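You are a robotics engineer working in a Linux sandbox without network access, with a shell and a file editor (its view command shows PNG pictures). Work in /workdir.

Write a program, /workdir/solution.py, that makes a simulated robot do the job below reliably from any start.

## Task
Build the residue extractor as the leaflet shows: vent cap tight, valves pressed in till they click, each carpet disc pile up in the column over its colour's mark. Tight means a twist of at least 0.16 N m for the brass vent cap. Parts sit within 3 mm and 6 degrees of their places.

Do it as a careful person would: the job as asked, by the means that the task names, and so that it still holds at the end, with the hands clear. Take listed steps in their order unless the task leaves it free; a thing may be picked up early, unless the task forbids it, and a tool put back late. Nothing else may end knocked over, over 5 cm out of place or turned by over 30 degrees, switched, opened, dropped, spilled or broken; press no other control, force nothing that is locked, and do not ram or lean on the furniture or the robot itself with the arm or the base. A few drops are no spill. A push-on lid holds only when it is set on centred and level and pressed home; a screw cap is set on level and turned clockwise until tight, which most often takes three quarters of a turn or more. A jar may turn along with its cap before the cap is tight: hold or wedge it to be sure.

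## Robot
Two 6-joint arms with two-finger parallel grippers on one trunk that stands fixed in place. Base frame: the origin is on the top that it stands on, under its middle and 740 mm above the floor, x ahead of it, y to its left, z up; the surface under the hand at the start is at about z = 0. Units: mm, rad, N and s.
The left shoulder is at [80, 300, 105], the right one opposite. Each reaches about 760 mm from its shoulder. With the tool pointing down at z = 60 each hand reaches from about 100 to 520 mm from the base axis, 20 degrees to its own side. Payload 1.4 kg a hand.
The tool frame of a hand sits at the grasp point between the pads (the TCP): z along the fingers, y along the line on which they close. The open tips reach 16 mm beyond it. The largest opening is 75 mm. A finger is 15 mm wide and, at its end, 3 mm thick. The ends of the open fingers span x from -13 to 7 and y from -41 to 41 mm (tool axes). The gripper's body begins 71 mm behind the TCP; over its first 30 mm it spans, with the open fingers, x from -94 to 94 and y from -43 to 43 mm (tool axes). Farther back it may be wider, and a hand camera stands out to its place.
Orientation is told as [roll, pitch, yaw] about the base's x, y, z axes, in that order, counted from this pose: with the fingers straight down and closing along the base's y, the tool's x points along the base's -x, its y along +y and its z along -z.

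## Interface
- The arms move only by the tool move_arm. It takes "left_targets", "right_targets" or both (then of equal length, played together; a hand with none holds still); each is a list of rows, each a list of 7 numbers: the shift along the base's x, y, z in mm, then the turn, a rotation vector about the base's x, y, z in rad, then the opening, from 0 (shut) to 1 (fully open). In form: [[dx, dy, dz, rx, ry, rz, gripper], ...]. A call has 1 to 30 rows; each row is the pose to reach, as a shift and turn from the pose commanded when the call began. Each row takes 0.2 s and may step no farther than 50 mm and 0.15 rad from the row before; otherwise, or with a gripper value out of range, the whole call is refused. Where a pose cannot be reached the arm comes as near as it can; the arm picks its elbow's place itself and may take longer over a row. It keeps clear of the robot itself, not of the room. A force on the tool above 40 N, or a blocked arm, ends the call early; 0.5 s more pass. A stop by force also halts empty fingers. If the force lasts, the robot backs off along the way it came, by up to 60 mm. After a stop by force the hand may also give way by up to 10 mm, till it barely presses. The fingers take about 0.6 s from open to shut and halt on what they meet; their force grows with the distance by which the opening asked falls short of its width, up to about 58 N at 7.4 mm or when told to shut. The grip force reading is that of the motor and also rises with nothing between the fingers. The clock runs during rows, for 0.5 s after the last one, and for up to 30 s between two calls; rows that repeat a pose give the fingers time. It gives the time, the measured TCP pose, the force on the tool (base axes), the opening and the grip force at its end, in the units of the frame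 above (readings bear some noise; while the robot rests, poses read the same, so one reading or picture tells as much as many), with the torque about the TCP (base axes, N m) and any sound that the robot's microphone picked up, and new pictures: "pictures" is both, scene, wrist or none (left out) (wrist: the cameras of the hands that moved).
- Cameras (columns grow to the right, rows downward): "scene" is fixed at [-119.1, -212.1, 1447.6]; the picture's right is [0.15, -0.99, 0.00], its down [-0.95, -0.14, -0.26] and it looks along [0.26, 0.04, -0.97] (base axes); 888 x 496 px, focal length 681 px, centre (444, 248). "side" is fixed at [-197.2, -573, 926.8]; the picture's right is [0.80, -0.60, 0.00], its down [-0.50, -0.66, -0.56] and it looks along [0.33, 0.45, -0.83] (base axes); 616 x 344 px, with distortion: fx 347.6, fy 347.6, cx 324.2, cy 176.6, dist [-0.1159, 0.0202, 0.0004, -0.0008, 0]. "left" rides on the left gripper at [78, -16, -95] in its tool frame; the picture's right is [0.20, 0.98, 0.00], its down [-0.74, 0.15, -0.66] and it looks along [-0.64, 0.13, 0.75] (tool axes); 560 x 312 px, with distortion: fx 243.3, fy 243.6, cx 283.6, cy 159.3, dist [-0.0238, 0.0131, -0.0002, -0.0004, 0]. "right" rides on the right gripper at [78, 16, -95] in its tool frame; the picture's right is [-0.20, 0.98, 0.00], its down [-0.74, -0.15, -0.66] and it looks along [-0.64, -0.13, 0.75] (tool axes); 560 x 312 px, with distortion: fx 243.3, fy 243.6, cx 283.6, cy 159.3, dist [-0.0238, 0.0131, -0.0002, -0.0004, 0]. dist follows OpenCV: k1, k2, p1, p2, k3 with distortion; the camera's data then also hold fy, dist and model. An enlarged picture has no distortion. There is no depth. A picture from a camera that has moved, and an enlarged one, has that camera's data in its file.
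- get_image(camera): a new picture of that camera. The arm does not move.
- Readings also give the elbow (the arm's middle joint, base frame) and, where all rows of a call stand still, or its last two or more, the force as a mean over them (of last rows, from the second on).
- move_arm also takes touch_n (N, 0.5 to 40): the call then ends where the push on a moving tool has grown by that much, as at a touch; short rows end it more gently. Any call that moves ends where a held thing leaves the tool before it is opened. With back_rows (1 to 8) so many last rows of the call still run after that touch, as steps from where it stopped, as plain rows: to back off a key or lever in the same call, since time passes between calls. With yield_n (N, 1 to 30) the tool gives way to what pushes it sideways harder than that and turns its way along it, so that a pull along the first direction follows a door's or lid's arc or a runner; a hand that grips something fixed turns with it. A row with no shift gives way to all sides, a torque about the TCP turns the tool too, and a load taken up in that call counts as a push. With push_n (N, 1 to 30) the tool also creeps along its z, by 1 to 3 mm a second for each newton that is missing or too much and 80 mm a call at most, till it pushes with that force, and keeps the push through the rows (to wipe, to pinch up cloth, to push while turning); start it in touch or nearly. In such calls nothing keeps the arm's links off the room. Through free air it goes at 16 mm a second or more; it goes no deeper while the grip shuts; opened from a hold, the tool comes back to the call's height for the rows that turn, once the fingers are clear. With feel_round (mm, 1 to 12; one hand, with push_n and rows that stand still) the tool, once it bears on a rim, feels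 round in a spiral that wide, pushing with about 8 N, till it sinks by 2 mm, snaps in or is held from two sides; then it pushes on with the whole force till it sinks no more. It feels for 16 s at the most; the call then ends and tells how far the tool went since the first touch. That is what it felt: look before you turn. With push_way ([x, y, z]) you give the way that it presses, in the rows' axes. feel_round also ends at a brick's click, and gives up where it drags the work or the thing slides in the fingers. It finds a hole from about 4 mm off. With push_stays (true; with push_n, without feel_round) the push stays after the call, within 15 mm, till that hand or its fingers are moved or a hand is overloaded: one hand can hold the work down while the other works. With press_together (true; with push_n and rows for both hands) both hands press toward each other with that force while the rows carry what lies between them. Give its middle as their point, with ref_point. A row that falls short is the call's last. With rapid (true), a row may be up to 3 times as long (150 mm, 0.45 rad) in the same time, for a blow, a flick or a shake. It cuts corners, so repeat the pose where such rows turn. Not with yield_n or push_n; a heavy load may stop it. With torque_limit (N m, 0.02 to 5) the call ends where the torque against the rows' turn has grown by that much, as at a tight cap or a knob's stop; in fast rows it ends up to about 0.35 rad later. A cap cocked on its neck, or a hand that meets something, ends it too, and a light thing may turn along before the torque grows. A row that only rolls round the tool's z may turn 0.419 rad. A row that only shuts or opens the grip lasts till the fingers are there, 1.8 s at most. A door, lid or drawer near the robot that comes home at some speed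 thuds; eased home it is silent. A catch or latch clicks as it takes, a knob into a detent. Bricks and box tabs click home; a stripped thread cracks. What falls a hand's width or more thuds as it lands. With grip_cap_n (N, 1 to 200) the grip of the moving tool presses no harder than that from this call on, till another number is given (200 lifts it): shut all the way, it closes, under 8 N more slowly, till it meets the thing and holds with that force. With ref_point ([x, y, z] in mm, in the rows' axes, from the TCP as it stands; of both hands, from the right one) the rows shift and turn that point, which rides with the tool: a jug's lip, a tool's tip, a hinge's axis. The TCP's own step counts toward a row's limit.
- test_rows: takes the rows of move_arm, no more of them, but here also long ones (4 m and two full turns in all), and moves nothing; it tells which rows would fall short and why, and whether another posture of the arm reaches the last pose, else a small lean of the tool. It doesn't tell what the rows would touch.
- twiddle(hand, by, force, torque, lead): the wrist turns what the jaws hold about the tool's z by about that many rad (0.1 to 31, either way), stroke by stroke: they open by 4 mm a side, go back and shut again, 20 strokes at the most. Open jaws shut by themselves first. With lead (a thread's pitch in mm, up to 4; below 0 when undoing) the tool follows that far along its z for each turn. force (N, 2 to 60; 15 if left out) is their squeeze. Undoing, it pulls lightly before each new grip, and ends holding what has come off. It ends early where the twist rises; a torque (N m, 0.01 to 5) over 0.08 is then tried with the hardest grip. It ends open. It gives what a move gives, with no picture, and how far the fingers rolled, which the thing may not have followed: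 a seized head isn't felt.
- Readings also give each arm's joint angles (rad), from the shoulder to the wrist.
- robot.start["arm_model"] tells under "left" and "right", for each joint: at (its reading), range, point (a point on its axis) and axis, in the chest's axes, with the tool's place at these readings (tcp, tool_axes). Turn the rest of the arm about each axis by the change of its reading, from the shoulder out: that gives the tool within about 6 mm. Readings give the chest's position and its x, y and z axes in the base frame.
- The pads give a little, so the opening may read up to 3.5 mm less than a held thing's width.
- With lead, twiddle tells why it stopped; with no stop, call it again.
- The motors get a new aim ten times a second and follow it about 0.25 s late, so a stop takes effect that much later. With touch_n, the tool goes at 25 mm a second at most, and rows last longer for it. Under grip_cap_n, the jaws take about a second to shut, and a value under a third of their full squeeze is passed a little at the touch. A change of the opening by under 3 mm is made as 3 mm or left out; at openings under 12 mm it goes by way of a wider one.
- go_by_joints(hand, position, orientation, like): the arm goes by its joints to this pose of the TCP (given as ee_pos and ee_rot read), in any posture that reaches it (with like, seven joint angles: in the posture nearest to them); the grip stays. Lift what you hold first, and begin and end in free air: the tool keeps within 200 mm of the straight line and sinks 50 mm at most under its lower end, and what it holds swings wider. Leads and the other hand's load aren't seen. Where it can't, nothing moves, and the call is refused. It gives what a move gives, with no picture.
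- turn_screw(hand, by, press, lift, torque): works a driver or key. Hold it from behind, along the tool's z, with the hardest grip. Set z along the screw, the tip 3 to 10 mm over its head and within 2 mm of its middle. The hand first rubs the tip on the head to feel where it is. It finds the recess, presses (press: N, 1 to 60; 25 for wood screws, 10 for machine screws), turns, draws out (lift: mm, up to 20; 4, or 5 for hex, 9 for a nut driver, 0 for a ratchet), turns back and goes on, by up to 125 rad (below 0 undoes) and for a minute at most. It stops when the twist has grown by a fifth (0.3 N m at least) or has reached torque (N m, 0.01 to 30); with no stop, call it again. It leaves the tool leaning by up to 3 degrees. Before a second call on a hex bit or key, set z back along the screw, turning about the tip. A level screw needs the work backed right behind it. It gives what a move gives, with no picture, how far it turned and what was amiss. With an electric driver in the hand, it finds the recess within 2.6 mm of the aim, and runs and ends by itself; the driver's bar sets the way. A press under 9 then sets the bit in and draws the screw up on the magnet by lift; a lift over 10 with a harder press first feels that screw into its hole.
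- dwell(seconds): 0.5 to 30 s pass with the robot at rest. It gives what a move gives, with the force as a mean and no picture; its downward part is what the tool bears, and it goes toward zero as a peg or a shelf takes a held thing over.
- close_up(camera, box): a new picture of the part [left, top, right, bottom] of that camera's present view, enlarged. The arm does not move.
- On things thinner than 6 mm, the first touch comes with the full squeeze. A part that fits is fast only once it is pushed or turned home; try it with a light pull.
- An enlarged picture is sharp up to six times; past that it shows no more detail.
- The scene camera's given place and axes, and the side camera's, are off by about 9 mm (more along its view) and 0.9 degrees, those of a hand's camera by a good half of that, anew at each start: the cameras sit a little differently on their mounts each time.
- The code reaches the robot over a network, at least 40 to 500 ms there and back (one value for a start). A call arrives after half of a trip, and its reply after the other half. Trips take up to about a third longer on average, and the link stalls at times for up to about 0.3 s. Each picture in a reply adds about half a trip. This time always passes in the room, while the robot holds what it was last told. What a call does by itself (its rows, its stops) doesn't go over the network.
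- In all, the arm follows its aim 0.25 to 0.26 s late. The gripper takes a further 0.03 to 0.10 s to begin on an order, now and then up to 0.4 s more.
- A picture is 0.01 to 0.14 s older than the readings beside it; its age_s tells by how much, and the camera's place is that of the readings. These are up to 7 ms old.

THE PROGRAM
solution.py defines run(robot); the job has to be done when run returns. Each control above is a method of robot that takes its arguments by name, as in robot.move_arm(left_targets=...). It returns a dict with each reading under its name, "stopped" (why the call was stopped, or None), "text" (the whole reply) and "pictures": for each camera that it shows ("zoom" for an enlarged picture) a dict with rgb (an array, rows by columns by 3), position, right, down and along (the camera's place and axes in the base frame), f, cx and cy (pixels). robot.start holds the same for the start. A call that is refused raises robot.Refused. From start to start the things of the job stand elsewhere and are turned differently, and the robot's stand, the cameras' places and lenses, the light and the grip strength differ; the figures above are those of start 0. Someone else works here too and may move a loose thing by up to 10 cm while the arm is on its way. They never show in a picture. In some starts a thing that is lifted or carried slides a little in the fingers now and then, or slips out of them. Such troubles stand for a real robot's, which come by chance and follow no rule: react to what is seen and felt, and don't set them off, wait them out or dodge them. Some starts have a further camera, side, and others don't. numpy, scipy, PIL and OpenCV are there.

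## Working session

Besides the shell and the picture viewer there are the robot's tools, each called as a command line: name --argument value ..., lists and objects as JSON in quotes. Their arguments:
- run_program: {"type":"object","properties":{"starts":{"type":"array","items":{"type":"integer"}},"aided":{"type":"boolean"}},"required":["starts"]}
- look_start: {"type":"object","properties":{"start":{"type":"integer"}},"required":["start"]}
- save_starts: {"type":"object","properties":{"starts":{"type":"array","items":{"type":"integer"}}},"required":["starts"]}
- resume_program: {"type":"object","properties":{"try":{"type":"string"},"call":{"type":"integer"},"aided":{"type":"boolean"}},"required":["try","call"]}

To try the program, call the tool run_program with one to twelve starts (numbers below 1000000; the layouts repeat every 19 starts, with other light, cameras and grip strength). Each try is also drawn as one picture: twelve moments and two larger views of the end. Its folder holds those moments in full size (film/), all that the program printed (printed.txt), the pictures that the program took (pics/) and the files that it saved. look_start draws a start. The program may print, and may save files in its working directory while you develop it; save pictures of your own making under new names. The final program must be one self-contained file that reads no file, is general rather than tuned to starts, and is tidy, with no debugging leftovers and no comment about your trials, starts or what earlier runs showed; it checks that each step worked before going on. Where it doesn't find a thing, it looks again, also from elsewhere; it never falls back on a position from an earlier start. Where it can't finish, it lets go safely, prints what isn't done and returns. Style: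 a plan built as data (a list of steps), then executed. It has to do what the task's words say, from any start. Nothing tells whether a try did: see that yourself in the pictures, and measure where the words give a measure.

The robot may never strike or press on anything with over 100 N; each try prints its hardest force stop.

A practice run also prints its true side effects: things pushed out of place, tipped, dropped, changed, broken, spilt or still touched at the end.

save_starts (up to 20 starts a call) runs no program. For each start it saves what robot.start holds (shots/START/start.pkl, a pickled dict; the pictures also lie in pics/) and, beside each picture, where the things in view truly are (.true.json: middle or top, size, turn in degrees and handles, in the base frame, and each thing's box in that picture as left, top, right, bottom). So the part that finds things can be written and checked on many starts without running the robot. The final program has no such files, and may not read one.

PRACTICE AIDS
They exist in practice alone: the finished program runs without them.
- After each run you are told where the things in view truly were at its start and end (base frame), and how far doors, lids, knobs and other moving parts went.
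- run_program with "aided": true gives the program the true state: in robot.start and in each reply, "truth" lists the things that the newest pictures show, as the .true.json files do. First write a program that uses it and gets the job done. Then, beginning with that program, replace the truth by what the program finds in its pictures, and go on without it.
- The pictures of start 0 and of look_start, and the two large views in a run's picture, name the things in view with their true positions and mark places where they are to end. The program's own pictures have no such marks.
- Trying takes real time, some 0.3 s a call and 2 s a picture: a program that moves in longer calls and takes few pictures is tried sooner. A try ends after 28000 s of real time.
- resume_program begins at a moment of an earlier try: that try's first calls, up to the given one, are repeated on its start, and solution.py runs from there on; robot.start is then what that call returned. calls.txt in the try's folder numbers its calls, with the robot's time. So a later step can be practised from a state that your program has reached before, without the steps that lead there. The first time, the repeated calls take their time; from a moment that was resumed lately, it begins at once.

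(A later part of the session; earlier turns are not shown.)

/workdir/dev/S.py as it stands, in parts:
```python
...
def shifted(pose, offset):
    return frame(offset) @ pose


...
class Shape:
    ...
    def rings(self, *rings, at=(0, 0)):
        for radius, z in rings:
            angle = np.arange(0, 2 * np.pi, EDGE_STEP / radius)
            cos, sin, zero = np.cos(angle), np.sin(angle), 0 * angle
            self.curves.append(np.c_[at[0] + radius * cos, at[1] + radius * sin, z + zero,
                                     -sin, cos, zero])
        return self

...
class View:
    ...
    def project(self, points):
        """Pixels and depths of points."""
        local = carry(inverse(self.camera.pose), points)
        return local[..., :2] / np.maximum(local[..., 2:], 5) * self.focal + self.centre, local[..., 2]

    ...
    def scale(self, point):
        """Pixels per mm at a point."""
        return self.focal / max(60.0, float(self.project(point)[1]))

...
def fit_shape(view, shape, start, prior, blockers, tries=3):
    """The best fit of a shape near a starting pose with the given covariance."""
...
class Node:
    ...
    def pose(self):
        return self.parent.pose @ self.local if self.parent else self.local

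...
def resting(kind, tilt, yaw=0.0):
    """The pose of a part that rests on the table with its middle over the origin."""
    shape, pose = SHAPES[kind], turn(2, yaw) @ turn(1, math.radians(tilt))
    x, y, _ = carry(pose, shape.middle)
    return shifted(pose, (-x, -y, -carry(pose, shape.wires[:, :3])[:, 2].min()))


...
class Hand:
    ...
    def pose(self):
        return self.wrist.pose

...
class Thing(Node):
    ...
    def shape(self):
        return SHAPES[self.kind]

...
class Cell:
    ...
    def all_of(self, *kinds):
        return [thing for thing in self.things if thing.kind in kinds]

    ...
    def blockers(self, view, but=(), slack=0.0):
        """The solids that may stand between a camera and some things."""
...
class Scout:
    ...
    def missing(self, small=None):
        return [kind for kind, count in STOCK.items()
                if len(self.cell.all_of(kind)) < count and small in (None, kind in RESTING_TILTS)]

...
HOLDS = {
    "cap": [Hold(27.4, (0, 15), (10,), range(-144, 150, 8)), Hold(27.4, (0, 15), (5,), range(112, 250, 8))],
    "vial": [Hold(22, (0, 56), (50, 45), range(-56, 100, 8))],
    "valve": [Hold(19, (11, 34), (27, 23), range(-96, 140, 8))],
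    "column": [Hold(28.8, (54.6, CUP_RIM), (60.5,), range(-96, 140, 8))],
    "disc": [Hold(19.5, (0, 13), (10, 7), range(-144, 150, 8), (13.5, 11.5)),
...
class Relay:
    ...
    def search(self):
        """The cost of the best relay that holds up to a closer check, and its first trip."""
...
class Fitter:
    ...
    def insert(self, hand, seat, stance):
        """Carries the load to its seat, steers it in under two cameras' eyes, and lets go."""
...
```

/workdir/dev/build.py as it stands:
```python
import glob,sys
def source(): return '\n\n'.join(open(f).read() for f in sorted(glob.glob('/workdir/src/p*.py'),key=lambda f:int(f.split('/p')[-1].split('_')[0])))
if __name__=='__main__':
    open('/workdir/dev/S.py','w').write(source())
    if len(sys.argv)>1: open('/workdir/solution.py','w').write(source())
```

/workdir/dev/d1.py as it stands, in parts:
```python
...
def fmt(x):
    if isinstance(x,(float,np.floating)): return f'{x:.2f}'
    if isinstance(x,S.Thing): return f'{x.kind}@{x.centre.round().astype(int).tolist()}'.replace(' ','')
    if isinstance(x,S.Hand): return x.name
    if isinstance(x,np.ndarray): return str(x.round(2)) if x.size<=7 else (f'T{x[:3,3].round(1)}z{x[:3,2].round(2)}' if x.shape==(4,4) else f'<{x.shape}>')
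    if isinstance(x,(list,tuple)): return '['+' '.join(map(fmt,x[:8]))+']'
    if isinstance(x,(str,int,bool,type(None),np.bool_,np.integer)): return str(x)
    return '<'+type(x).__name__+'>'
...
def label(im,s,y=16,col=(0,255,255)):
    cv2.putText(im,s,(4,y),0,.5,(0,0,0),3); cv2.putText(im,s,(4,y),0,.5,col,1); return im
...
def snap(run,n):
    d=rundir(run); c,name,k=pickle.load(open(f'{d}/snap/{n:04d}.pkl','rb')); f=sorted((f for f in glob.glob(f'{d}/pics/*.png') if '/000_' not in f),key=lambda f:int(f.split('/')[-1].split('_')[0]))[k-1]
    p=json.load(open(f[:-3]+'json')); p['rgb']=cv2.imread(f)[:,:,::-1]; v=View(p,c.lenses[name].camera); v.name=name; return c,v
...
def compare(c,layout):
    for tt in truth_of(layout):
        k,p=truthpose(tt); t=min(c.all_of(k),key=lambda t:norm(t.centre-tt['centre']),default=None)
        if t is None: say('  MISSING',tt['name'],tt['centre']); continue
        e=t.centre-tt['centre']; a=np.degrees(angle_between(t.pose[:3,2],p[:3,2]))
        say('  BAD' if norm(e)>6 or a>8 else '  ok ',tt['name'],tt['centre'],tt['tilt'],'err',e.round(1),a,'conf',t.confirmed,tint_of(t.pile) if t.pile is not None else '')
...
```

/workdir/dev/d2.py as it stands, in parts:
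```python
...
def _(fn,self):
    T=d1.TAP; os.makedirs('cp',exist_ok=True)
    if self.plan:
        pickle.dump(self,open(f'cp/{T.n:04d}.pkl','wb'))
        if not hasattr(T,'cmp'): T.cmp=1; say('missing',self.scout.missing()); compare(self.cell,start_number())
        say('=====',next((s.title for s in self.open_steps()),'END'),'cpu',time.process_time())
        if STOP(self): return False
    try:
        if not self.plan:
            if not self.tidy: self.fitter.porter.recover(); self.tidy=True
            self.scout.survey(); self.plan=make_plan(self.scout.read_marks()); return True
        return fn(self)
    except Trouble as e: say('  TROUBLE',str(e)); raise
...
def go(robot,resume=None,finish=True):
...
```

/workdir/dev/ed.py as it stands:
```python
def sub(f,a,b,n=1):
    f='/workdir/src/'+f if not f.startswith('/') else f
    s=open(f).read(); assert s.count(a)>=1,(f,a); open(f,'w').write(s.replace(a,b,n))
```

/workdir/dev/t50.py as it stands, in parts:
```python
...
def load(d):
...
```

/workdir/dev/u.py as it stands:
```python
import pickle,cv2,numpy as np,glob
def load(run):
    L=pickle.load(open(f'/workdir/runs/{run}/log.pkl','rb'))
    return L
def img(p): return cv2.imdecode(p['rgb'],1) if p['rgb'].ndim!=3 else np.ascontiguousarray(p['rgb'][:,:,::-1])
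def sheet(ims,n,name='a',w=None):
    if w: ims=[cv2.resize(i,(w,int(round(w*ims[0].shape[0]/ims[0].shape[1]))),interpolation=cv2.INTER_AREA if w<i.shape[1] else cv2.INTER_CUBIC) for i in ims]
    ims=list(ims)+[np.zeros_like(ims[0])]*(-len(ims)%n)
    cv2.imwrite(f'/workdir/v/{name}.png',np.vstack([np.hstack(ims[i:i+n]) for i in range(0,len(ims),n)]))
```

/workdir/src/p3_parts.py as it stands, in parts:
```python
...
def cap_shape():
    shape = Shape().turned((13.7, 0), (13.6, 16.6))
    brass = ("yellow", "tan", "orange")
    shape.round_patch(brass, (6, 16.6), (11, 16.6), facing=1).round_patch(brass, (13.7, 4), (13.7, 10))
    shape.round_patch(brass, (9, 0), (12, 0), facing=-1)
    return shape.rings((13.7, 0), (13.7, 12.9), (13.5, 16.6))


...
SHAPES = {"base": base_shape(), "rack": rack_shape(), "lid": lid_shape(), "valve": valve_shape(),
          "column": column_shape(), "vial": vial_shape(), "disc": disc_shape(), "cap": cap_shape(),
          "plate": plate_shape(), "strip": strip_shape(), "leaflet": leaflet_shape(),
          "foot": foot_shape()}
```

```bash
cd /workdir/dev; sed -i "s/if not hasattr(T,'cmp')/if 'cmp' not in T.__dict__/" d2.py; cat > t52.py <<'E'
from d1 import *
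import sys,io,contextlib
for d in sorted(glob.glob(f'/workdir/runs/{sys.argv[1]}*')):
    j=pickle.load(open(sorted(glob.glob(d+'/cp/*.pkl'))[0],'rb')); c=j.cell; lay=int(d.split('start')[1])%19
    b=io.StringIO()
    with contextlib.redirect_stdout(b): compare(c,lay)
    print(d.split('/')[-1],'L',lay,'missing',j.scout.missing(),'unconf',[fmt(t) for t in c.all_of(*HOLDS) if not t.confirmed],'cap',[fmt(t.pose) for t in c.all_of('cap')],'base',fmt(c.all_of('base')[0].pose), round(np.degrees(math.atan2(*c.all_of('base')[0].pose[1::-1,0]))))
    L=b.getvalue().splitlines()
    for l in L:
        if not l.startswith('  ok'): print(l)
E
python t52.py 018_; time python t50.py 018_
```

```text
018_start211 L 2 missing [] unconf ['vial@[95,-642,28]'] cap ['T[251.9  81.8  -0. ]z[0. 0. 1.]'] base T[ 289.  -311.7   -0.2]z[0. 0. 1.] -90
  BAD teal flow valve [199.00 -72.00 11.00] 96 err [-1.2 -0.2 -0.1] 94.57 conf True 
018_start213 L 4 missing [] unconf ['column@[436,113,33]'] cap ['T[487.5 -12.4   0.1]z[-0.  0.  1.]'] base T[ 282.5 -312.7   -0.1]z[ 0. -0.  1.] -90
  BAD orange vial rack [390.00 -235.00 31.00] 0 err [-7.5 -3.2 -0.3] 0.02 conf True 
  BAD white extractor lid [444.00 -455.00 21.00] 0 err [-7.2 -3.8 -0.5] 0.05 conf True 
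  BAD collecting vial [433.00 -589.00 28.00] 0 err [-9.7 -4.5 -0. ] 0.62 conf True 
  BAD blue carpet disc [440.00 -677.00 7.00] 0 err [-10.   -3.8  -0.7] 0.83 conf True blue
  BAD collecting vial [186.00 -192.00 28.00] 0 err [-7.  -1.3 -0.3] 0.49 conf True 
  BAD yellow carpet disc [143.00 -383.00 7.00] 0 err [-7.8 -1.3 -0.6] 0.24 conf True yellow
  BAD collecting vial [135.00 -487.00 28.00] 0 err [-9.  -1.9  0. ] 0.48 conf True 
  BAD filter column [93.00 -140.00 11.00] 83 err [-8.8  2.7  0.3] 100.95 conf True 
  BAD red carpet disc [235.00 -702.00 7.00] 0 err [-10.3  -2.6  -0.7] 0.72 conf True red
  BAD filter column [176.00 7.00 11.00] 83 err [-5.2 -0.7  1.5] 58.99 conf True 
  BAD green carpet disc [374.00 -449.00 7.00] 0 err [-8.7 -3.5 -0.7] 0.30 conf True green
  BAD teal flow valve [135.00 -57.00 10.00] 90 err [-5.5  0.5 -0.3] 89.54 conf True 
018_start214 L 5 missing [] unconf [] cap ['T[85.2 25.1 16.6]z[ 0.01  0.   -1.  ]'] base T[289.4 -10.4  -0. ]z[0. 0. 1.] -90
018_start216 L 7 missing [] unconf ['disc@[224,-366,7]', 'disc@[205,213,18]'] cap ['T[172.2 206.5  16.6]z[-0.   -0.01 -1.  ]'] base T[288.1  -8.2  -0.1]z[ 0. -0.  1.] -90
  BAD red carpet disc [224.00 -366.00 11.00] 33 err [-0.3  0.1 -3.5] 15.53 conf False 
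  BAD green carpet disc [180.00 -190.00 7.00] 0 err [101.9 -91.6  -0.7] 0.21 conf True blue
018_start219 L 10 missing ['valve'] unconf [] cap ['T[481.7  83.7  -0. ]z[-0.    0.01  1.  ]'] base T[ 284.2 -209.2   -0.2]z[ 0. -0.  1.] -90
  BAD white extractor lid [399.00 -394.00 21.00] 0 err [-5.9 -1.6 -0.6] 0.11 conf True 
  BAD blue carpet disc [256.00 -437.00 7.00] 180 err [-8.  -0.4 -0.6] 0.17 conf True blue
  BAD collecting vial [84.00 -559.00 28.00] 0 err [-11.5  -1.4  -0.1] 0.54 conf True 
  BAD yellow carpet disc [207.00 -599.00 7.00] 0 err [-8.   0.4 -0.7] 0.69 conf True yellow
  BAD collecting vial [311.00 -598.00 28.00] 0 err [-8.9  0.4 -0.1] 0.96 conf True 
  BAD red carpet disc [146.00 -364.00 7.00] 0 err [-7.5  1.  -0.8] 0.21 conf True red
  BAD collecting vial [124.00 -131.00 11.00] 90 err [-5.8  2.7  0. ] 89.22 conf True 
  BAD green carpet disc [453.00 -556.00 7.00] 0 err [-9.  -1.1 -0.7] 0.84 conf True green
  BAD teal flow valve [371.00 -175.00 10.00] 90 err [ 89.2 208.   -0.4] 0.41 conf True 
018_start220 L 11 missing [] unconf ['disc@[342,-625,13]'] cap ['T[ 170.  -306.8    0.1]z[ 0.   -0.01  1.  ]'] base T[ 286.  -313.3    0. ]z[ 0. -0.  1.] -90
  BAD collecting vial [562.00 -671.00 28.00] 0 err [-4.  -6.5  0.2] 0.81 conf True 
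  BAD blue carpet disc [347.00 -621.00 15.00] 0 err [-5.3 -4.2 -2. ] 3.53 conf False 
018_start221 L 12 missing [] unconf [] cap ['T[455.8 236.8   0. ]z[0.   0.01 1.  ]'] base T[291.6 -59.2  -0.1]z[0. 0. 1.] -90
  BAD filter column [300.00 203.00 19.00] 83 err [0.5 1.9 1.5] 77.74 conf True 
018_start222 L 13 missing [] unconf [] cap ['T[299.2 354.3  16.5]z[-0.01  0.   -1.  ]'] base T[288.2 -61.6  -0. ]z[0. 0. 1.] -91
  BAD red carpet disc [361.00 -428.00 7.00] 0 err [-5.4 -2.6 -0.7] 0.32 conf True red
  BAD green carpet disc [296.00 -469.00 7.00] 0 err [-5.8 -2.3 -0.7] 0.77 conf True green
018_start224 L 15 missing [] unconf [] cap ['T[ 87.7 -81.1  16.7]z[ 0.    0.01 -1.  ]'] base T[ 292.4 -110.2   -0. ]z[ 0. -0.  1.] -90
018_start225 L 16 missing [] unconf [] cap ['T[  64.8 -169.1   16.7]z[-0.   -0.01 -1.  ]'] base T[ 295.7 -207.3   -0. ]z[ 0. -0.  1.] -90
  BAD white extractor lid [434.00 -349.00 21.00] 0 err [ 6.3  3.8 -0.6] 0.04 conf True 
  BAD collecting vial [329.00 -425.00 28.00] 0 err [6.9 3.  0. ] 0.32 conf True 
  BAD blue carpet disc [359.00 -314.00 7.00] 0 err [ 5.5  3.6 -0.7] 0.19 conf True blue
  BAD collecting vial [312.00 -586.00 28.00] 0 err [7.3 2.3 0. ] 0.33 conf True 
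  BAD yellow carpet disc [410.00 -575.00 7.00] 0 err [ 7.5  3.6 -0.7] 0.69 conf True yellow
  BAD red carpet disc [114.00 -380.00 7.00] 0 err [ 6.   0.8 -0.6] 0.42 conf True red
  BAD collecting vial [547.00 -478.00 28.00] 0 err [ 7.2  4.1 -0.1] 0.56 conf True 
  BAD green carpet disc [152.00 -581.00 7.00] 0 err [ 7.6  1.7 -0.6] 0.42 conf True green
018_start226 L 17 missing ['disc'] unconf ['vial@[494,-558,28]'] cap ['T[ 267.2 -255.9   16.6]z[-0.02 -0.02 -1.  ]'] base T[ 420.7 -224.3   -0.1]z[0. 0. 1.] -45
  BAD filter column [375.00 147.00 34.00] 0 err [-6.1  4.8 -1. ] 0.18 conf True 
  BAD filter column [284.00 199.00 34.00] 0 err [-6.1  3.1 -0.7] 0.24 conf True 
  BAD filter column [190.00 42.00 13.00] 87 err [-5.8  1.5  0.8] 91.27 conf True 
  BAD green carpet disc [731.00 -336.00 15.00] 0 err [ -93.1 -200.3   -8.7] 1.91 conf True blue
018_start227 L 18 missing [] unconf [] cap ['T[82.6 59.  16.6]z[-0.03  0.01 -1.  ]'] base T[ 289.1 -111.1   -0.2]z[0. 0. 1.] -92
  BAD white extractor lid [419.00 -239.00 21.00] 0 err [-5.7 -6.3 -0.6] 0.10 conf True 
  BAD filter column [478.00 155.00 34.00] 0 err [ 2.4 -5.6 -0.8] 0.24 conf True 
  BAD blue carpet disc [336.00 -500.00 7.00] 0 err [-7.1 -4.9 -0.7] 0.18 conf True blue
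  BAD collecting vial [456.00 -399.00 28.00] 0 err [-6.9 -5.9  0. ] 0.85 conf True 
  BAD filter column [472.00 255.00 34.00] 0 err [ 4.4 -5.6 -0.7] 0.04 conf True 
  BAD yellow carpet disc [282.00 -379.00 7.00] 0 err [-5.4 -3.8 -0.7] 0.04 conf True yellow
  BAD collecting vial [124.00 -477.00 28.00] 0 err [-6.2 -1.7  0.1] 0.10 conf True 
  BAD filter column [446.00 128.00 12.00] 83 err [ 2.6 -5.6 -0.9] 81.28 conf True 
  BAD green carpet disc [261.00 -521.00 7.00] 0 err [-6.9 -3.8 -0.7] 0.57 conf True green
  BAD teal flow valve [271.00 165.00 17.00] 90 err [ 3.6 -2.9  0.1] 91.29 conf True 
018_start211 L2 trips 20 cpu 15 capR8:0.2+0.0 stroke26 [R0:0.0] racR16:0.0+0.0 viaR16:0.0+0.2 viaR0:0.0+0.6 viaR8:0.0+0.5 viaR8:1.9+0.6 lidR0:0.0+0.2 valR72:0.0+0.5 [R8:0.2] valR56:1.8+0.5 [R8:0.3] valR72:2.0+0.8 [R16:0.0] valL~72:0.0+0.0 valR72:0.1+0.1 [R16:0.1] colR32:0.0+0.0 colL64:0.0+0.6 colR32:0.0+1.7 colR40:0.1+1.7 disR24:0.0+1.9 disR24:0.2+1.9 disR24:0.0+1.9 disR24:0.0+1.9
018_start213 L4 trips 24 cpu 39 capR16:0.1+0.0 stroke26 [R0:0.0] racR16:0.0+0.0 viaR16:0.0+0.2 viaR0:0.0+0.6 viaR16:0.0+0.8 viaR~8:2.8+0.1 viaR16:0.0+0.2 lidR8:0.1+0.3 valL88:0.0+0.0 [R8:0.3] valR48:0.1+0.3 [R8:0.3] valR72:0.0+0.8 [R16:0.1] valR72:0.0+0.4 [R16:0.1] colR40:0.0+0.0 colL64:0.2+0.6 
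   !!put column 3 into its valve: no way was found to bring a column to its place ['column@[171,6,12]', 'column@[84,-137,11]']
 colL~72:0.0+0.0 colL~72:0.0+0.2 colR~72:0.0+0.1 colR~88:0.1+0.0 colR40:1.5+1.7 disR24:0.0+1.9 disR~16:0.2+0.0 disR24:0.0+1.9 disR24:0.0+1.9 disR40:0.4+3.0
018_start214 L5 trips 21 cpu 10 capL~136:0.0+1.3 capL72:0.1+0.1 stroke26 [R0:0.0] racL24:0.0+0.1 viaL16:0.0+0.2 viaR16:0.0+0.2 viaR24:0.0+0.2 viaL32:0.1+0.2 lidR16:0.1+0.0 valL80:0.0+0.0 [L16:0.0] valR80:0.1+0.0 [L16:0.1] valL80:0.2+0.3 [R16:0.0] valL~112:0.0+0.0 valL80:0.0+0.3 [R16:0.0] colL32:0.0+0.0 colR64:0.2+0.0 colL56:0.0+0.4 colL56:0.3+1.8 disL24:0.0+1.8 disR24:0.1+1.9 disR24:0.0+1.8 disR32:0.7+2.2
018_start216 L7 trips 22 cpu 22 capR~136:1.0+2.0 capL~72:0.1+0.7 capL72:0.1+0.1 stroke26 [R0:0.0] racL24:0.0+0.1 viaL16:0.0+0.1 viaR16:0.0+0.2 viaR24:0.0+0.2 viaR16:0.0+0.1 lidL40:0.0+0.1 valL64:0.1+0.0 [L16:0.0] valL64:0.2+0.2 [L16:0.1] valL72:0.2+0.3 [R16:0.0] valL~96:1.6+0.0 valR80:0.0+0.0 [R16:0.0] colL32:0.0+0.0 colL~56:0.0+0.1 colR80:0.1+0.0 colL56:1.4+0.4 
   !!put column 4 into its valve: no way was found to bring a column to its place ['column@[154,353,33]']
 disR32:0.0+2.2 disR24:0.0+1.9 disR24:0.5+1.8 disR88:0.4+2.6
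018_start219 L10 trips 19 cpu 23 capR32:0.0+0.0 stroke26 [R0:0.0] racR16:0.0+0.0 viaR16:0.0+0.2 viaR16:0.0+0.3 viaR24:0.0+0.5 colL~56:0.1+0.0 colL~64:0.0+0.0 
   !!put vial 4 into the rack: no way was found to bring a vial to its place ['vial@[118,-128,11]']
 lidR8:0.1+0.1 valL80:0.0+0.0 [R8:0.2] valL56:0.1+0.4 [R16:0.1] valR72:2.7+0.8 [R16:0.1] 
   !!set valve 4 on its port: no valve was found []
 [R8:0.3] colL40:0.0+0.0 colR48:0.0+0.3 colL56:0.0+0.3 colL56:0.1+1.8 
   !!put the blue disc into its column: no way was found to bring a disc to its place ['disc@[248,-437,6]']
 disR24:0.0+1.9 disR~8:0.6+0.1 disR32:0.2+2.2 disR24:0.0+1.9
/workdir/runs/018_start220      ~~~~~~~~~~^^^^^^^^^^^^^^^^^^^
  File "/workdir/dev/S.py", line 2355, in entry
    return self.supports(seat)[-1].pose @ frame(np.subtract(seat.entry, UP * depth))
           ~~~~~~~~~~~~~^^^^^^
  File "/workdir/dev/S.py", line 2352, in supports
    return self.supports(seat.on) + [self.filled[seat.on]] if seat.on else self.cell.all_of("base")
                                     ~~~~~~~~~~~^^^^^^^^^
KeyError: Seat(kind='column', on=Seat(kind='valve', on=Seat(kind='lid', on=None, entry=(0, 0, 86.7), let_go=9.0, depths=(5, 10), push=0.0, pile=None), entry=(60, 0, 41.0), let_go=3, depths=(1, 14), push=6, pile=None), entry=(0, 0, 34.0), let_go=13, depths=(10.5, 15.5), push=0.0, pile=None)

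018_start221 L12 trips 20 cpu 12 capL40:0.0+0.0 stroke26 [R0:0.0] racR24:0.1+0.1 viaR16:0.1+0.2 viaR16:0.0+0.2 viaR24:0.0+0.2 viaR16:0.0+0.2 lidR8:0.1+0.1 valL72:0.0+0.0 [L16:0.1] valL88:0.0+0.3 [R16:0.0] valL80:0.4+0.3 [R16:0.0] valR~96:1.2+0.1 valR64:0.2+0.5 [R16:0.0] colR32:0.0+0.0 colR32:0.0+0.0 colR40:0.2+0.1 colR48:2.8+0.4 disR24:0.1+1.9 disR24:0.0+1.8 disR24:0.0+1.8 disR24:0.1+1.8
018_start222 L13 trips 21 cpu 14 capL~136:0.0+1.4 capL72:0.1+0.1 stroke26 [R0:0.0] racR24:0.1+0.1 viaR16:0.0+0.1 viaL24:0.0+0.1 viaR16:0.0+0.2 viaR0:0.1+0.5 lidR8:0.1+0.1 valL80:0.1+0.0 [R16:0.1] valR48:0.1+0.3 [R16:0.0] valL72:0.0+0.9 [R16:0.0] valL56:1.9+0.5 [R16:0.0] colR32:0.0+0.0 colR32:0.0+0.0 colR56:0.0+0.2 colR64:0.5+0.1 disR~8:0.1+0.0 disR24:0.0+1.9 disR24:0.5+1.8 disR24:0.0+1.8 disR24:0.0+1.8
018_start224 L15 trips 21 cpu 8 capR~144:0.1+1.2 capL72:0.1+0.1 stroke26 [R0:0.0] racR16:0.1+0.0 viaR16:0.0+0.1 viaR16:0.0+0.2 viaR24:0.0+0.2 viaR16:0.1+0.2 lidR8:0.1+0.1 valL80:0.1+0.2 [R16:0.0] valL80:0.1+0.3 [R16:0.0] valL56:0.1+0.5 [R16:0.0] valL~96:0.1+0.1 valL80:0.1+0.3 [R8:0.4] colR32:0.0+0.0 colR56:0.0+0.2 colR32:0.0+0.1 colR40:0.0+0.2 disR32:0.1+2.6 disR24:0.8+1.8 disR24:0.0+1.8 disR24:0.0+1.8
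018_start225 L16 trips 22 cpu 29 viaR~8:0.0+0.0 capR~144:0.2+1.5 capR64:0.1+0.3 stroke26 [R0:0.0] racR16:0.0+0.0 viaR16:0.0+0.2 viaR16:0.0+0.3 viaR24:0.0+0.5 viaR32:0.0+0.3 lidR8:0.1+0.1 valL96:0.0+0.1 [R16:0.0] valR48:0.1+0.4 [R16:0.1] valL56:0.6+0.1 [R16:0.1] valL72:0.8+0.3 [R8:0.3] colR32:0.0+0.0 colL48:0.0+0.1 colL56:0.0+0.3 colL56:0.0+1.9 disR32:0.9+2.5 disR24:0.0+1.9 disR~8:0.6+0.1 disR32:0.2+3.1 disR24:0.0+1.9
018_start226 L17 trips 16 cpu 8 capR~136:0.1+1.4 capR72:0.1+0.1 stroke18 [R24:0.0] racR24:0.0+0.0 viaR16:0.0+0.2 viaR24:0.0+0.2 viaR32:0.1+0.6 
   !!put vial 4 into the rack: no way was found to bring a vial to its place ['vial@[757,-431,28]']
 
   !!put the lid on: no way was found to bring a lid to its place ['lid@[634,-198,20]']
 valR80:0.2+0.0 [R16:0.0] valR80:0.3+0.1 [R16:0.1] valR56:0.0+0.4 [R16:0.1] 
   !!set valve 4 on its port: no way was found to bring a valve to its place ['valve@[38,-126,10]']
 [R16:0.1] colR32:0.0+0.0 colR32:0.0+0.2 colR56:0.0+0.3 colR96:0.1+2.4 disR40:0.0+2.2 disR24:0.0+1.8 disR24:0.1+1.9 
   !!put the green disc into its column: no disc was found []

018_start227 L18 trips 21 cpu 22 capL~136:0.2+1.4 capR~88:0.1+0.6 capL72:0.1+0.1 stroke26 [R0:0.0] racR16:0.0+0.1 viaR16:0.0+0.1 viaL24:0.0+0.1 viaR24:0.0+0.2 viaR16:0.0+0.2 lidR8:0.1+0.1 valL72:0.1+0.0 [R16:0.0] valL96:0.2+0.5 [R16:0.0] valL64:0.8+0.7 [R16:0.0] valL~96:0.3+0.1 
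   !!set valve 4 on its port: no way was found to bring a valve to its place ['valve@[80,120,10]']
 [R8:0.3] colR32:0.0+0.0 colR48:0.0+0.2 colR64:1.6+0.3 colL96:0.0+3.1 disR24:0.0+1.8 disR24:0.0+1.8 disR32:0.1+2.6 disR24:0.0+1.9
real	2m7.001s
user	4m3.167s
sys	0m0.648s
```

```bash
cd /workdir/dev; cat u.py; cat > t53.py <<'E'
from d1 import *
import sys,re
ims=[]
for d in sorted(glob.glob('/workdir/runs/018_*')):
    L=[l for l in open(d+'/out.txt') if re.search(r'fit (left|right) cap',l)]
    if not L: print(d,'none'); continue
    for l in L[-2:]:
        n=int(l[1:].split()[0]); c,v=snap(d.split('/')[-1],n); t=c.all_of('cap')[0]
        p=v.project(t.centre)[0]; s=v.scale(t.centre); r=int(26*s)
        im=cv2.getRectSubPix(v.image[:,:,::-1].copy(),(2*r,2*r),tuple(map(float,p))); im=cv2.resize(im,(280,280),interpolation=cv2.INTER_CUBIC)
        ims.append(label(im,f'L{int(d.split("start")[1])%19} {n} z{t.pose[2,2]:.0f}'))
sheet(ims,6,'a',w=280)
E
python t53.py
```

```text
import pickle,cv2,numpy as np,glob
def load(run):
    L=pickle.load(open(f'/workdir/runs/{run}/log.pkl','rb'))
    return L
def img(p): return cv2.imdecode(p['rgb'],1) if p['rgb'].ndim!=3 else np.ascontiguousarray(p['rgb'][:,:,::-1])
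def sheet(ims,n,name='a',w=None):
    if w: ims=[cv2.resize(i,(w,int(round(w*ims[0].shape[0]/ims[0].shape[1]))),interpolation=cv2.INTER_AREA if w<i.shape[1] else cv2.INTER_CUBIC) for i in ims]
    ims=list(ims)+[np.zeros_like(ims[0])]*(-len(ims)%n)
    cv2.imwrite(f'/workdir/v/{name}.png',np.vstack([np.hstack(ims[i:i+n]) for i in range(0,len(ims),n)]))
```

View /workdir/v/a.png

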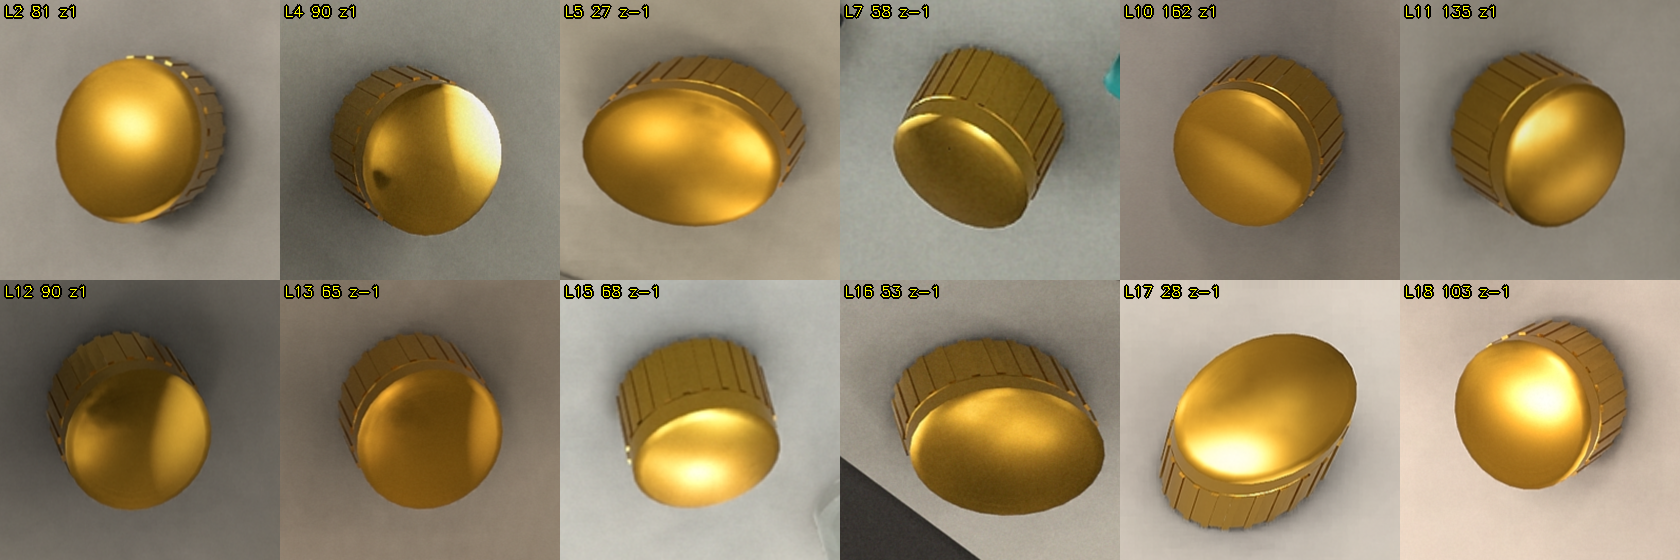

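```bash
cd /workdir/dev; python - <<'E'
from ed import sub
sub('p3_parts.py',"return shape.rings((13.7, 0), (13.7, 12.9), (13.5, 16.6))","return shape.rings((13.7, 0), (13.7, 12.9), (13.5, 16.6), (10.5, 0), (5, 0))")
E
python build.py; cat > t54.py <<'E'
from d1 import *
import sys,re
for d in sorted(glob.glob('/workdir/runs/018_*')):
    L=[l for l in open(d+'/out.txt') if re.search(r'fit (left|right) cap',l)]
    for l in L[-2:]:
        n=int(l[1:].split()[0]); c,v=snap(d.split('/')[-1],n); t=c.all_of('cap')[0]; p=t.centre*[1,1,0]; out=[]
        c.things.remove(t)
        for tilt in (0,180):
            f=fit_shape(v,SHAPES['cap'],shifted(resting('cap',tilt),p),np.diag(np.square([4,4,.9,.025,.025,.1])),c.blockers(v)); out.append(round(f.merit,2))
        print(d[-3:],out)
E
python t54.py
cat > /workdir/solution.py <<'E'
import sys; sys.path.insert(0,'/workdir/dev')
import d2
d2.S.MOST_TROUBLES=3
def run(robot): d2.go(robot)
E
```

```text
211 [0.68, 0.39]
213 [0.68, 0.44]
214 [0.71, 0.38]
216 [0.77, 0.43]
219 [0.8, 0.44]
220 [0.75, 0.37]
221 [0.68, 0.41]
222 [0.71, 0.41]
224 [0.7, 0.29]
225 [0.75, 0.28]
226 [0.71, 0.45]
227 [0.75, 0.43]
```

run_program --starts '[214,221,222]'

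```text
start 214: the program ran to its end; ended at 163 s after 105 calls; force stops 0; side effects: none; picture: runs/019_start214/film.png
truly, at the start (base frame, mm): orange vial rack middle [415.0, 59.0, 31.0], turned -97.0 degrees; white extractor lid middle [431.0, -175.0, 21.0], turned -90.0 degrees; collecting vial middle [146.0, 67.0, 28.0], turned 130.0 degrees; filter column middle [249.0, 389.0, 34.0], turned 35.0 degrees; blue carpet disc middle [131.0, -77.0, 7.0], turned -13.0 degrees; collecting vial middle [33.0, -111.0, 28.0], turned 158.0 degrees; filter column middle [524.0, 270.0, 34.0], turned -41.0 degrees; yellow carpet disc middle [383.0, -380.0, 7.0], turned 119.0 degrees; collecting vial middle [348.0, -218.0, 28.0], turned 95.0 degrees; filter column middle [343.0, 348.0, 34.0], turned -126.0 degrees; red carpet disc middle [335.0, -400.0, 7.0], turned 117.0 degrees; collecting vial middle [156.0, -168.0, 28.0], turned -28.0 degrees; filter column middle [149.0, 249.0, 34.0], turned -107.0 degrees; green carpet disc middle [361.0, -143.0, 7.0], turned -59.0 degrees; teal flow valve middle [310.0, 418.0, 10.0], turned 48.0 degrees; teal flow valve middle [483.0, 57.0, 10.0], turned -7.0 degrees
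truly, at the end (base frame, mm): orange vial rack middle [415.0, 59.0, 31.0], turned -97.0 degrees; white extractor lid middle [431.0, -175.0, 21.0], turned -90.0 degrees; collecting vial middle [146.0, 67.0, 28.0], turned 130.0 degrees; filter column middle [249.0, 389.0, 34.0], turned 35.0 degrees; blue carpet disc middle [131.0, -77.0, 7.0], turned -13.0 degrees; collecting vial middle [33.0, -111.0, 28.0], turned 158.0 degrees; filter column middle [524.0, 270.0, 34.0], turned -41.0 degrees; yellow carpet disc middle [383.0, -380.0, 7.0], turned 119.0 degrees; collecting vial middle [348.0, -218.0, 28.0], turned 95.0 degrees; filter column middle [343.0, 348.0, 34.0], turned -126.0 degrees; red carpet disc middle [335.0, -400.0, 7.0], turned 117.0 degrees; collecting vial middle [156.0, -168.0, 28.0], turned -28.0 degrees; filter column middle [149.0, 249.0, 34.0], turned -107.0 degrees; green carpet disc middle [361.0, -143.0, 7.0], turned -59.0 degrees; teal flow valve middle [310.0, 418.0, 10.0], turned 48.0 degrees; teal flow valve middle [483.0, 57.0, 10.0], turned -7.0 degrees
Trouble: the fingers have missed the cap
Trouble: the fingers have missed the cap
Trouble: the fingers have missed the cap
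Not done: set the vent cap on; screw the vent cap tight; put the rack into the tank; put vial 1 into the rack; put vial 2 into the rack; put vial 3 into the rack; put vial 4 into the rack; put the lid on; set valve 1 on its port; press valve 1 home; set valve 2 on its port; press valve 2 home; set valve 3 on its port; press valve 3 home; set valve 4 on its port; press valve 4 home; put column 1 into its valve; put column 2 into its valve; put column 3 into its valve; put column 4 into its valve; put the blue disc into its column; put the yellow disc into its column; put the red disc into its column; put the green disc into its column

start 221: the program ran to its end; ended at 709 s after 510 calls; force stops 0; side effects: res rack is still touched; picture: runs/019_start221/film.png
truly, at the start (base frame, mm): orange vial rack middle [430.0, 20.0, 31.0], turned -90.0 degrees; white extractor lid middle [392.0, -192.0, 21.0], turned -89.0 degrees; collecting vial middle [351.0, -444.0, 28.0], turned -113.0 degrees; filter column middle [83.0, 111.0, 34.0], turned 95.0 degrees; blue carpet disc middle [231.0, -421.0, 7.0], turned -109.0 degrees; collecting vial middle [498.0, -324.0, 28.0], turned -164.0 degrees; filter column middle [300.0, 203.0, 19.0], turned -115.0 degrees; yellow carpet disc middle [450.0, -331.0, 7.0], turned 54.0 degrees; collecting vial middle [159.0, -150.0, 28.0], turned 136.0 degrees; filter column middle [82.0, 7.0, 34.0], turned -142.0 degrees; red carpet disc middle [295.0, -275.0, 7.0], turned 99.0 degrees; collecting vial middle [152.0, -390.0, 28.0], turned 41.0 degrees; filter column middle [308.0, 91.0, 34.0], turned -154.0 degrees; green carpet disc middle [104.0, -171.0, 7.0], turned 11.0 degrees; teal flow valve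 middle [367.0, 102.0, 10.0], turned -28.0 degrees; teal flow valve middle [115.0, 177.0, 10.0], turned -30.0 degrees
truly, at the end (base frame, mm): orange vial rack middle [266.0, -440.0, 147.0], turned -123.0 degrees; white extractor lid middle [399.0, -190.0, 21.0], turned -87.0 degrees; collecting vial middle [351.0, -444.0, 28.0], turned -113.0 degrees; filter column middle [83.0, 111.0, 34.0], turned 95.0 degrees; blue carpet disc middle [231.0, -421.0, 7.0], turned -109.0 degrees; collecting vial middle [498.0, -324.0, 28.0], turned -164.0 degrees; filter column middle [300.0, 203.0, 19.0], turned -115.0 degrees; yellow carpet disc middle [450.0, -331.0, 7.0], turned 54.0 degrees; collecting vial middle [159.0, -150.0, 28.0], turned 136.0 degrees; filter column middle [82.0, 7.0, 34.0], turned -142.0 degrees; red carpet disc middle [295.0, -275.0, 7.0], turned 99.0 degrees; collecting vial middle [152.0, -390.0, 28.0], turned 41.0 degrees; filter column middle [308.0, 91.0, 34.0], turned -154.0 degrees; green carpet disc middle [104.0, -171.0, 7.0], turned 11.0 degrees; teal flow valve middle [367.0, 102.0, 10.0], turned -28.0 degrees; teal flow valve middle [115.0, 177.0, 10.0], turned -30.0 degrees
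Trouble: the cap has slid too far in the fingers
Trouble: the rack would not go in
Trouble: there is no place to put the rack down
Trouble: there is no place to put the rack down
Not done: put the rack into the tank; put vial 1 into the rack; put vial 2 into the rack; put vial 3 into the rack; put vial 4 into the rack; put the lid on; set valve 1 on its port; press valve 1 home; set valve 2 on its port; press valve 2 home; set valve 3 on its port; press valve 3 home; set valve 4 on its port; press valve 4 home; put column 1 into its valve; put column 2 into its valve; put column 3 into its valve; put column 4 into its valve; put the blue disc into its column; put the yellow disc into its column; put the red disc into its column; put the green disc into its column

start 222: the program ran to its end; ended at 793 s after 653 calls; force stops 0; side effects: res rack is still touched; picture: runs/019_start222/film.png
truly, at the start (base frame, mm): orange vial rack middle [435.0, 16.0, 31.0], turned -96.0 degrees; white extractor lid middle [414.0, -193.0, 21.0], turned -93.0 degrees; collecting vial middle [167.0, -53.0, 28.0], turned -78.0 degrees; filter column middle [393.0, 328.0, 34.0], turned -18.0 degrees; blue carpet disc middle [151.0, -253.0, 7.0], turned -1.0 degrees; collecting vial middle [77.0, -12.0, 28.0], turned 71.0 degrees; filter column middle [459.0, 220.0, 34.0], turned 171.0 degrees; yellow carpet disc middle [326.0, -319.0, 7.0], turned -166.0 degrees; collecting vial middle [361.0, -68.0, 28.0], turned 91.0 degrees; filter column middle [124.0, 128.0, 34.0], turned -92.0 degrees; red carpet disc middle [361.0, -428.0, 7.0], turned -64.0 degrees; collecting vial middle [64.0, -158.0, 28.0], turned 146.0 degrees; filter column middle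 [271.0, 107.0, 34.0], turned 81.0 degrees; green carpet disc middle [296.0, -469.0, 7.0], turned 24.0 degrees; teal flow valve middle [351.0, 82.0, 10.0], turned 16.0 degrees; teal flow valve middle [343.0, 135.0, 10.0], turned 143.0 degrees
truly, at the end (base frame, mm): orange vial rack middle [276.0, -437.0, 139.0], turned -124.0 degrees; white extractor lid middle [414.0, -193.0, 21.0], turned -93.0 degrees; collecting vial middle [167.0, -53.0, 28.0], turned -78.0 degrees; filter column middle [393.0, 328.0, 34.0], turned -18.0 degrees; blue carpet disc middle [151.0, -253.0, 7.0], turned -1.0 degrees; collecting vial middle [77.0, -12.0, 28.0], turned 71.0 degrees; filter column middle [459.0, 220.0, 34.0], turned 171.0 degrees; yellow carpet disc middle [326.0, -319.0, 7.0], turned -166.0 degrees; collecting vial middle [361.0, -68.0, 28.0], turned 91.0 degrees; filter column middle [124.0, 128.0, 34.0], turned -92.0 degrees; red carpet disc middle [361.0, -428.0, 7.0], turned -64.0 degrees; collecting vial middle [64.0, -158.0, 28.0], turned 146.0 degrees; filter column middle [271.0, 107.0, 34.0], turned 81.0 degrees; green carpet disc middle [296.0, -469.0, 7.0], turned 24.0 degrees; teal flow valve middle [351.0, 82.0, 10.0], turned 16.0 degrees; teal flow valve middle [343.0, 135.0, 10.0], turned 143.0 degrees
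Trouble: the cap would not go in
Trouble: the cap has slid too far in the fingers
Trouble: the rack would not go in
Trouble: there is no place to put the rack down
Not done: put the rack into the tank; put vial 1 into the rack; put vial 2 into the rack; put vial 3 into the rack; put vial 4 into the rack; put the lid on; set valve 1 on its port; press valve 1 home; set valve 2 on its port; press valve 2 home; set valve 3 on its port; press valve 3 home; set valve 4 on its port; press valve 4 home; put column 1 into its valve; put column 2 into its valve; put column 3 into its valve; put column 4 into its valve; put the blue disc into its column; put the yellow disc into its column; put the red disc into its column; put the green disc into its column
```

```bash
cd /workdir/runs; awk '/=====/{p=1} p' 019_start214/out.txt | grep -v "  ok " | cut -c1-170 | head -70
```

```text
[88 146s] ===== set the vent cap on cpu 28.27
[88 146s]   PICK right cap@[85,25,8] final lean 16 h 10 cost 0.03 0.00
[89 148s]   recheck right cap@[85,25,8]
[90 148s]       fit right base m 0.59/0.60 n 374 sur 3 2.1px [-1.4  0.5  0.5  0.1  0.1  0. ]
[90 148s]       fit right plate m 0.54/0.57 n 112 sur 1 0.6px [-0.9  0.5  0.  -0.   0.   0.1]
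[90 148s]       fit right rack m 0.55/0.55 n 157 sur 0 1.1px [-0.1  0.1  0.2  0.  -0.   0. ]
[90 148s]       NOFIT right foot m 0.75/0.76 n 20 sur 3 0.6px [-1.9 -0.6 -0.7 -0.1 -0.   0.1]
[90 148s]   confirm right cap@[85,25,8] 0.48
[91 148s]       fit right cap m 0.73/0.75 n 268 sur 1 5.1px [-0.3 -0.8 -0.1 -0.1 -0.1  0.1]
[91 148s]       fit right valve m 0.58/0.66 WIDE n 81 sur 1 1.5px [-1.6 -1.5  1.8  0.   0.  -0.5]
[93 151s]       fit right cap m 0.73/0.75 n 260 sur 2 5.6px [-1.3  0.8  0.3  0.1  0.5  0.2]
[93 151s]   TROUBLE the fingers have missed the cap
[93 151s] ===== set the vent cap on cpu 28.62
[93 151s]   recover
[93 151s]   back_off left
[93 151s]   back_off right
[93 151s]   PICK right cap@[85,25,8] final lean 16 h 10 cost 0.02 0.00
[94 153s]   recheck right cap@[85,25,8]
[95 153s]       fit right plate m 0.55/0.55 n 155 sur 1 0.6px [ 1.6 -0.9  0.4  0.1  0.  -0.3]
[95 153s]       fit right base m 0.60/0.64 n 617 sur 5 2.2px [-0.1 -0.1 -0.7  0.   0.1 -0.4]
[95 153s]       fit right foot m 0.84/0.86 n 25 sur 1 0.6px [-0.7 -0.4 -1.  -0.  -0.   0.1]
[95 153s]   confirm right cap@[85,25,8] 0.48
[96 153s]       fit right cap m 0.70/0.73 n 269 sur 6 5.1px [ 1.   0.5  0.1 -0.2  0.1 -0. ]
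[96 153s]       fit right valve m 0.50/0.54 n 76 sur 1 1.5px [-0.7  1.1 -0.   0.2  0.3 -0.4]
[98 155s]       fit right cap m 0.75/0.78 n 272 sur 5 5.5px [-1.6 -0.4  0.5 -0.1  0.2  0.2]
[98 155s]   TROUBLE the fingers have missed the cap
[98 155s] ===== set the vent cap on cpu 28.94
[98 155s]   recover
[98 155s]   back_off left
[98 155s]   back_off right
[99 159s]   PICK right cap@[85,25,8] final lean 32 h 10 cost 0.02 0.00
[100 160s]   recheck right cap@[85,25,8]
[101 160s]       fit right plate m 0.56/0.57 n 181 sur 1 0.5px [ 0.9  1.4  2.2  0.3 -0.  -0.2]
[101 160s]       fit right rack m 0.54/0.54 n 248 sur 1 0.8px [ 0.  -0.5 -0.1  0.1  0.1 -0.1]
[101 160s]       fit right base m 0.68/0.70 n 491 sur 2 1.2px [ 0.2  0.3 -0.7  0.1  0.1 -0.1]
[101 160s]       fit right foot m 0.82/0.79 n 25 sur 1 0.5px [-0.7 -0.1  0.2  0.   0.   0. ]
[101 160s]   confirm right cap@[85,25,8] 0.48
[102 160s]       fit right cap m 0.68/0.70 n 272 sur 1 4.9px [-0.1  0.1  0.6 -0.2  0.2 -0. ]
[102 160s]       fit right valve m 0.52/0.52 n 46 sur 0 0.9px [-0.1  0.4 -0.   0.   0.  -0.1]
[102 160s]       fit right vial m 0.46/0.50 n 76 sur 0 0.8px [-0.1 -0.  -0.   0.   0.1 -0. ]
[104 162s]       fit right cap m 0.70/0.71 n 275 sur 0 4.9px [-0.1  0.1  0.3 -0.1  0.  -0. ]
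[104 162s]   TROUBLE the fingers have missed the cap
[104 162s]   recover
[104 162s]   back_off left
[104 162s]   back_off right
[105 163s] cpu 29.59 wall 266.66
```

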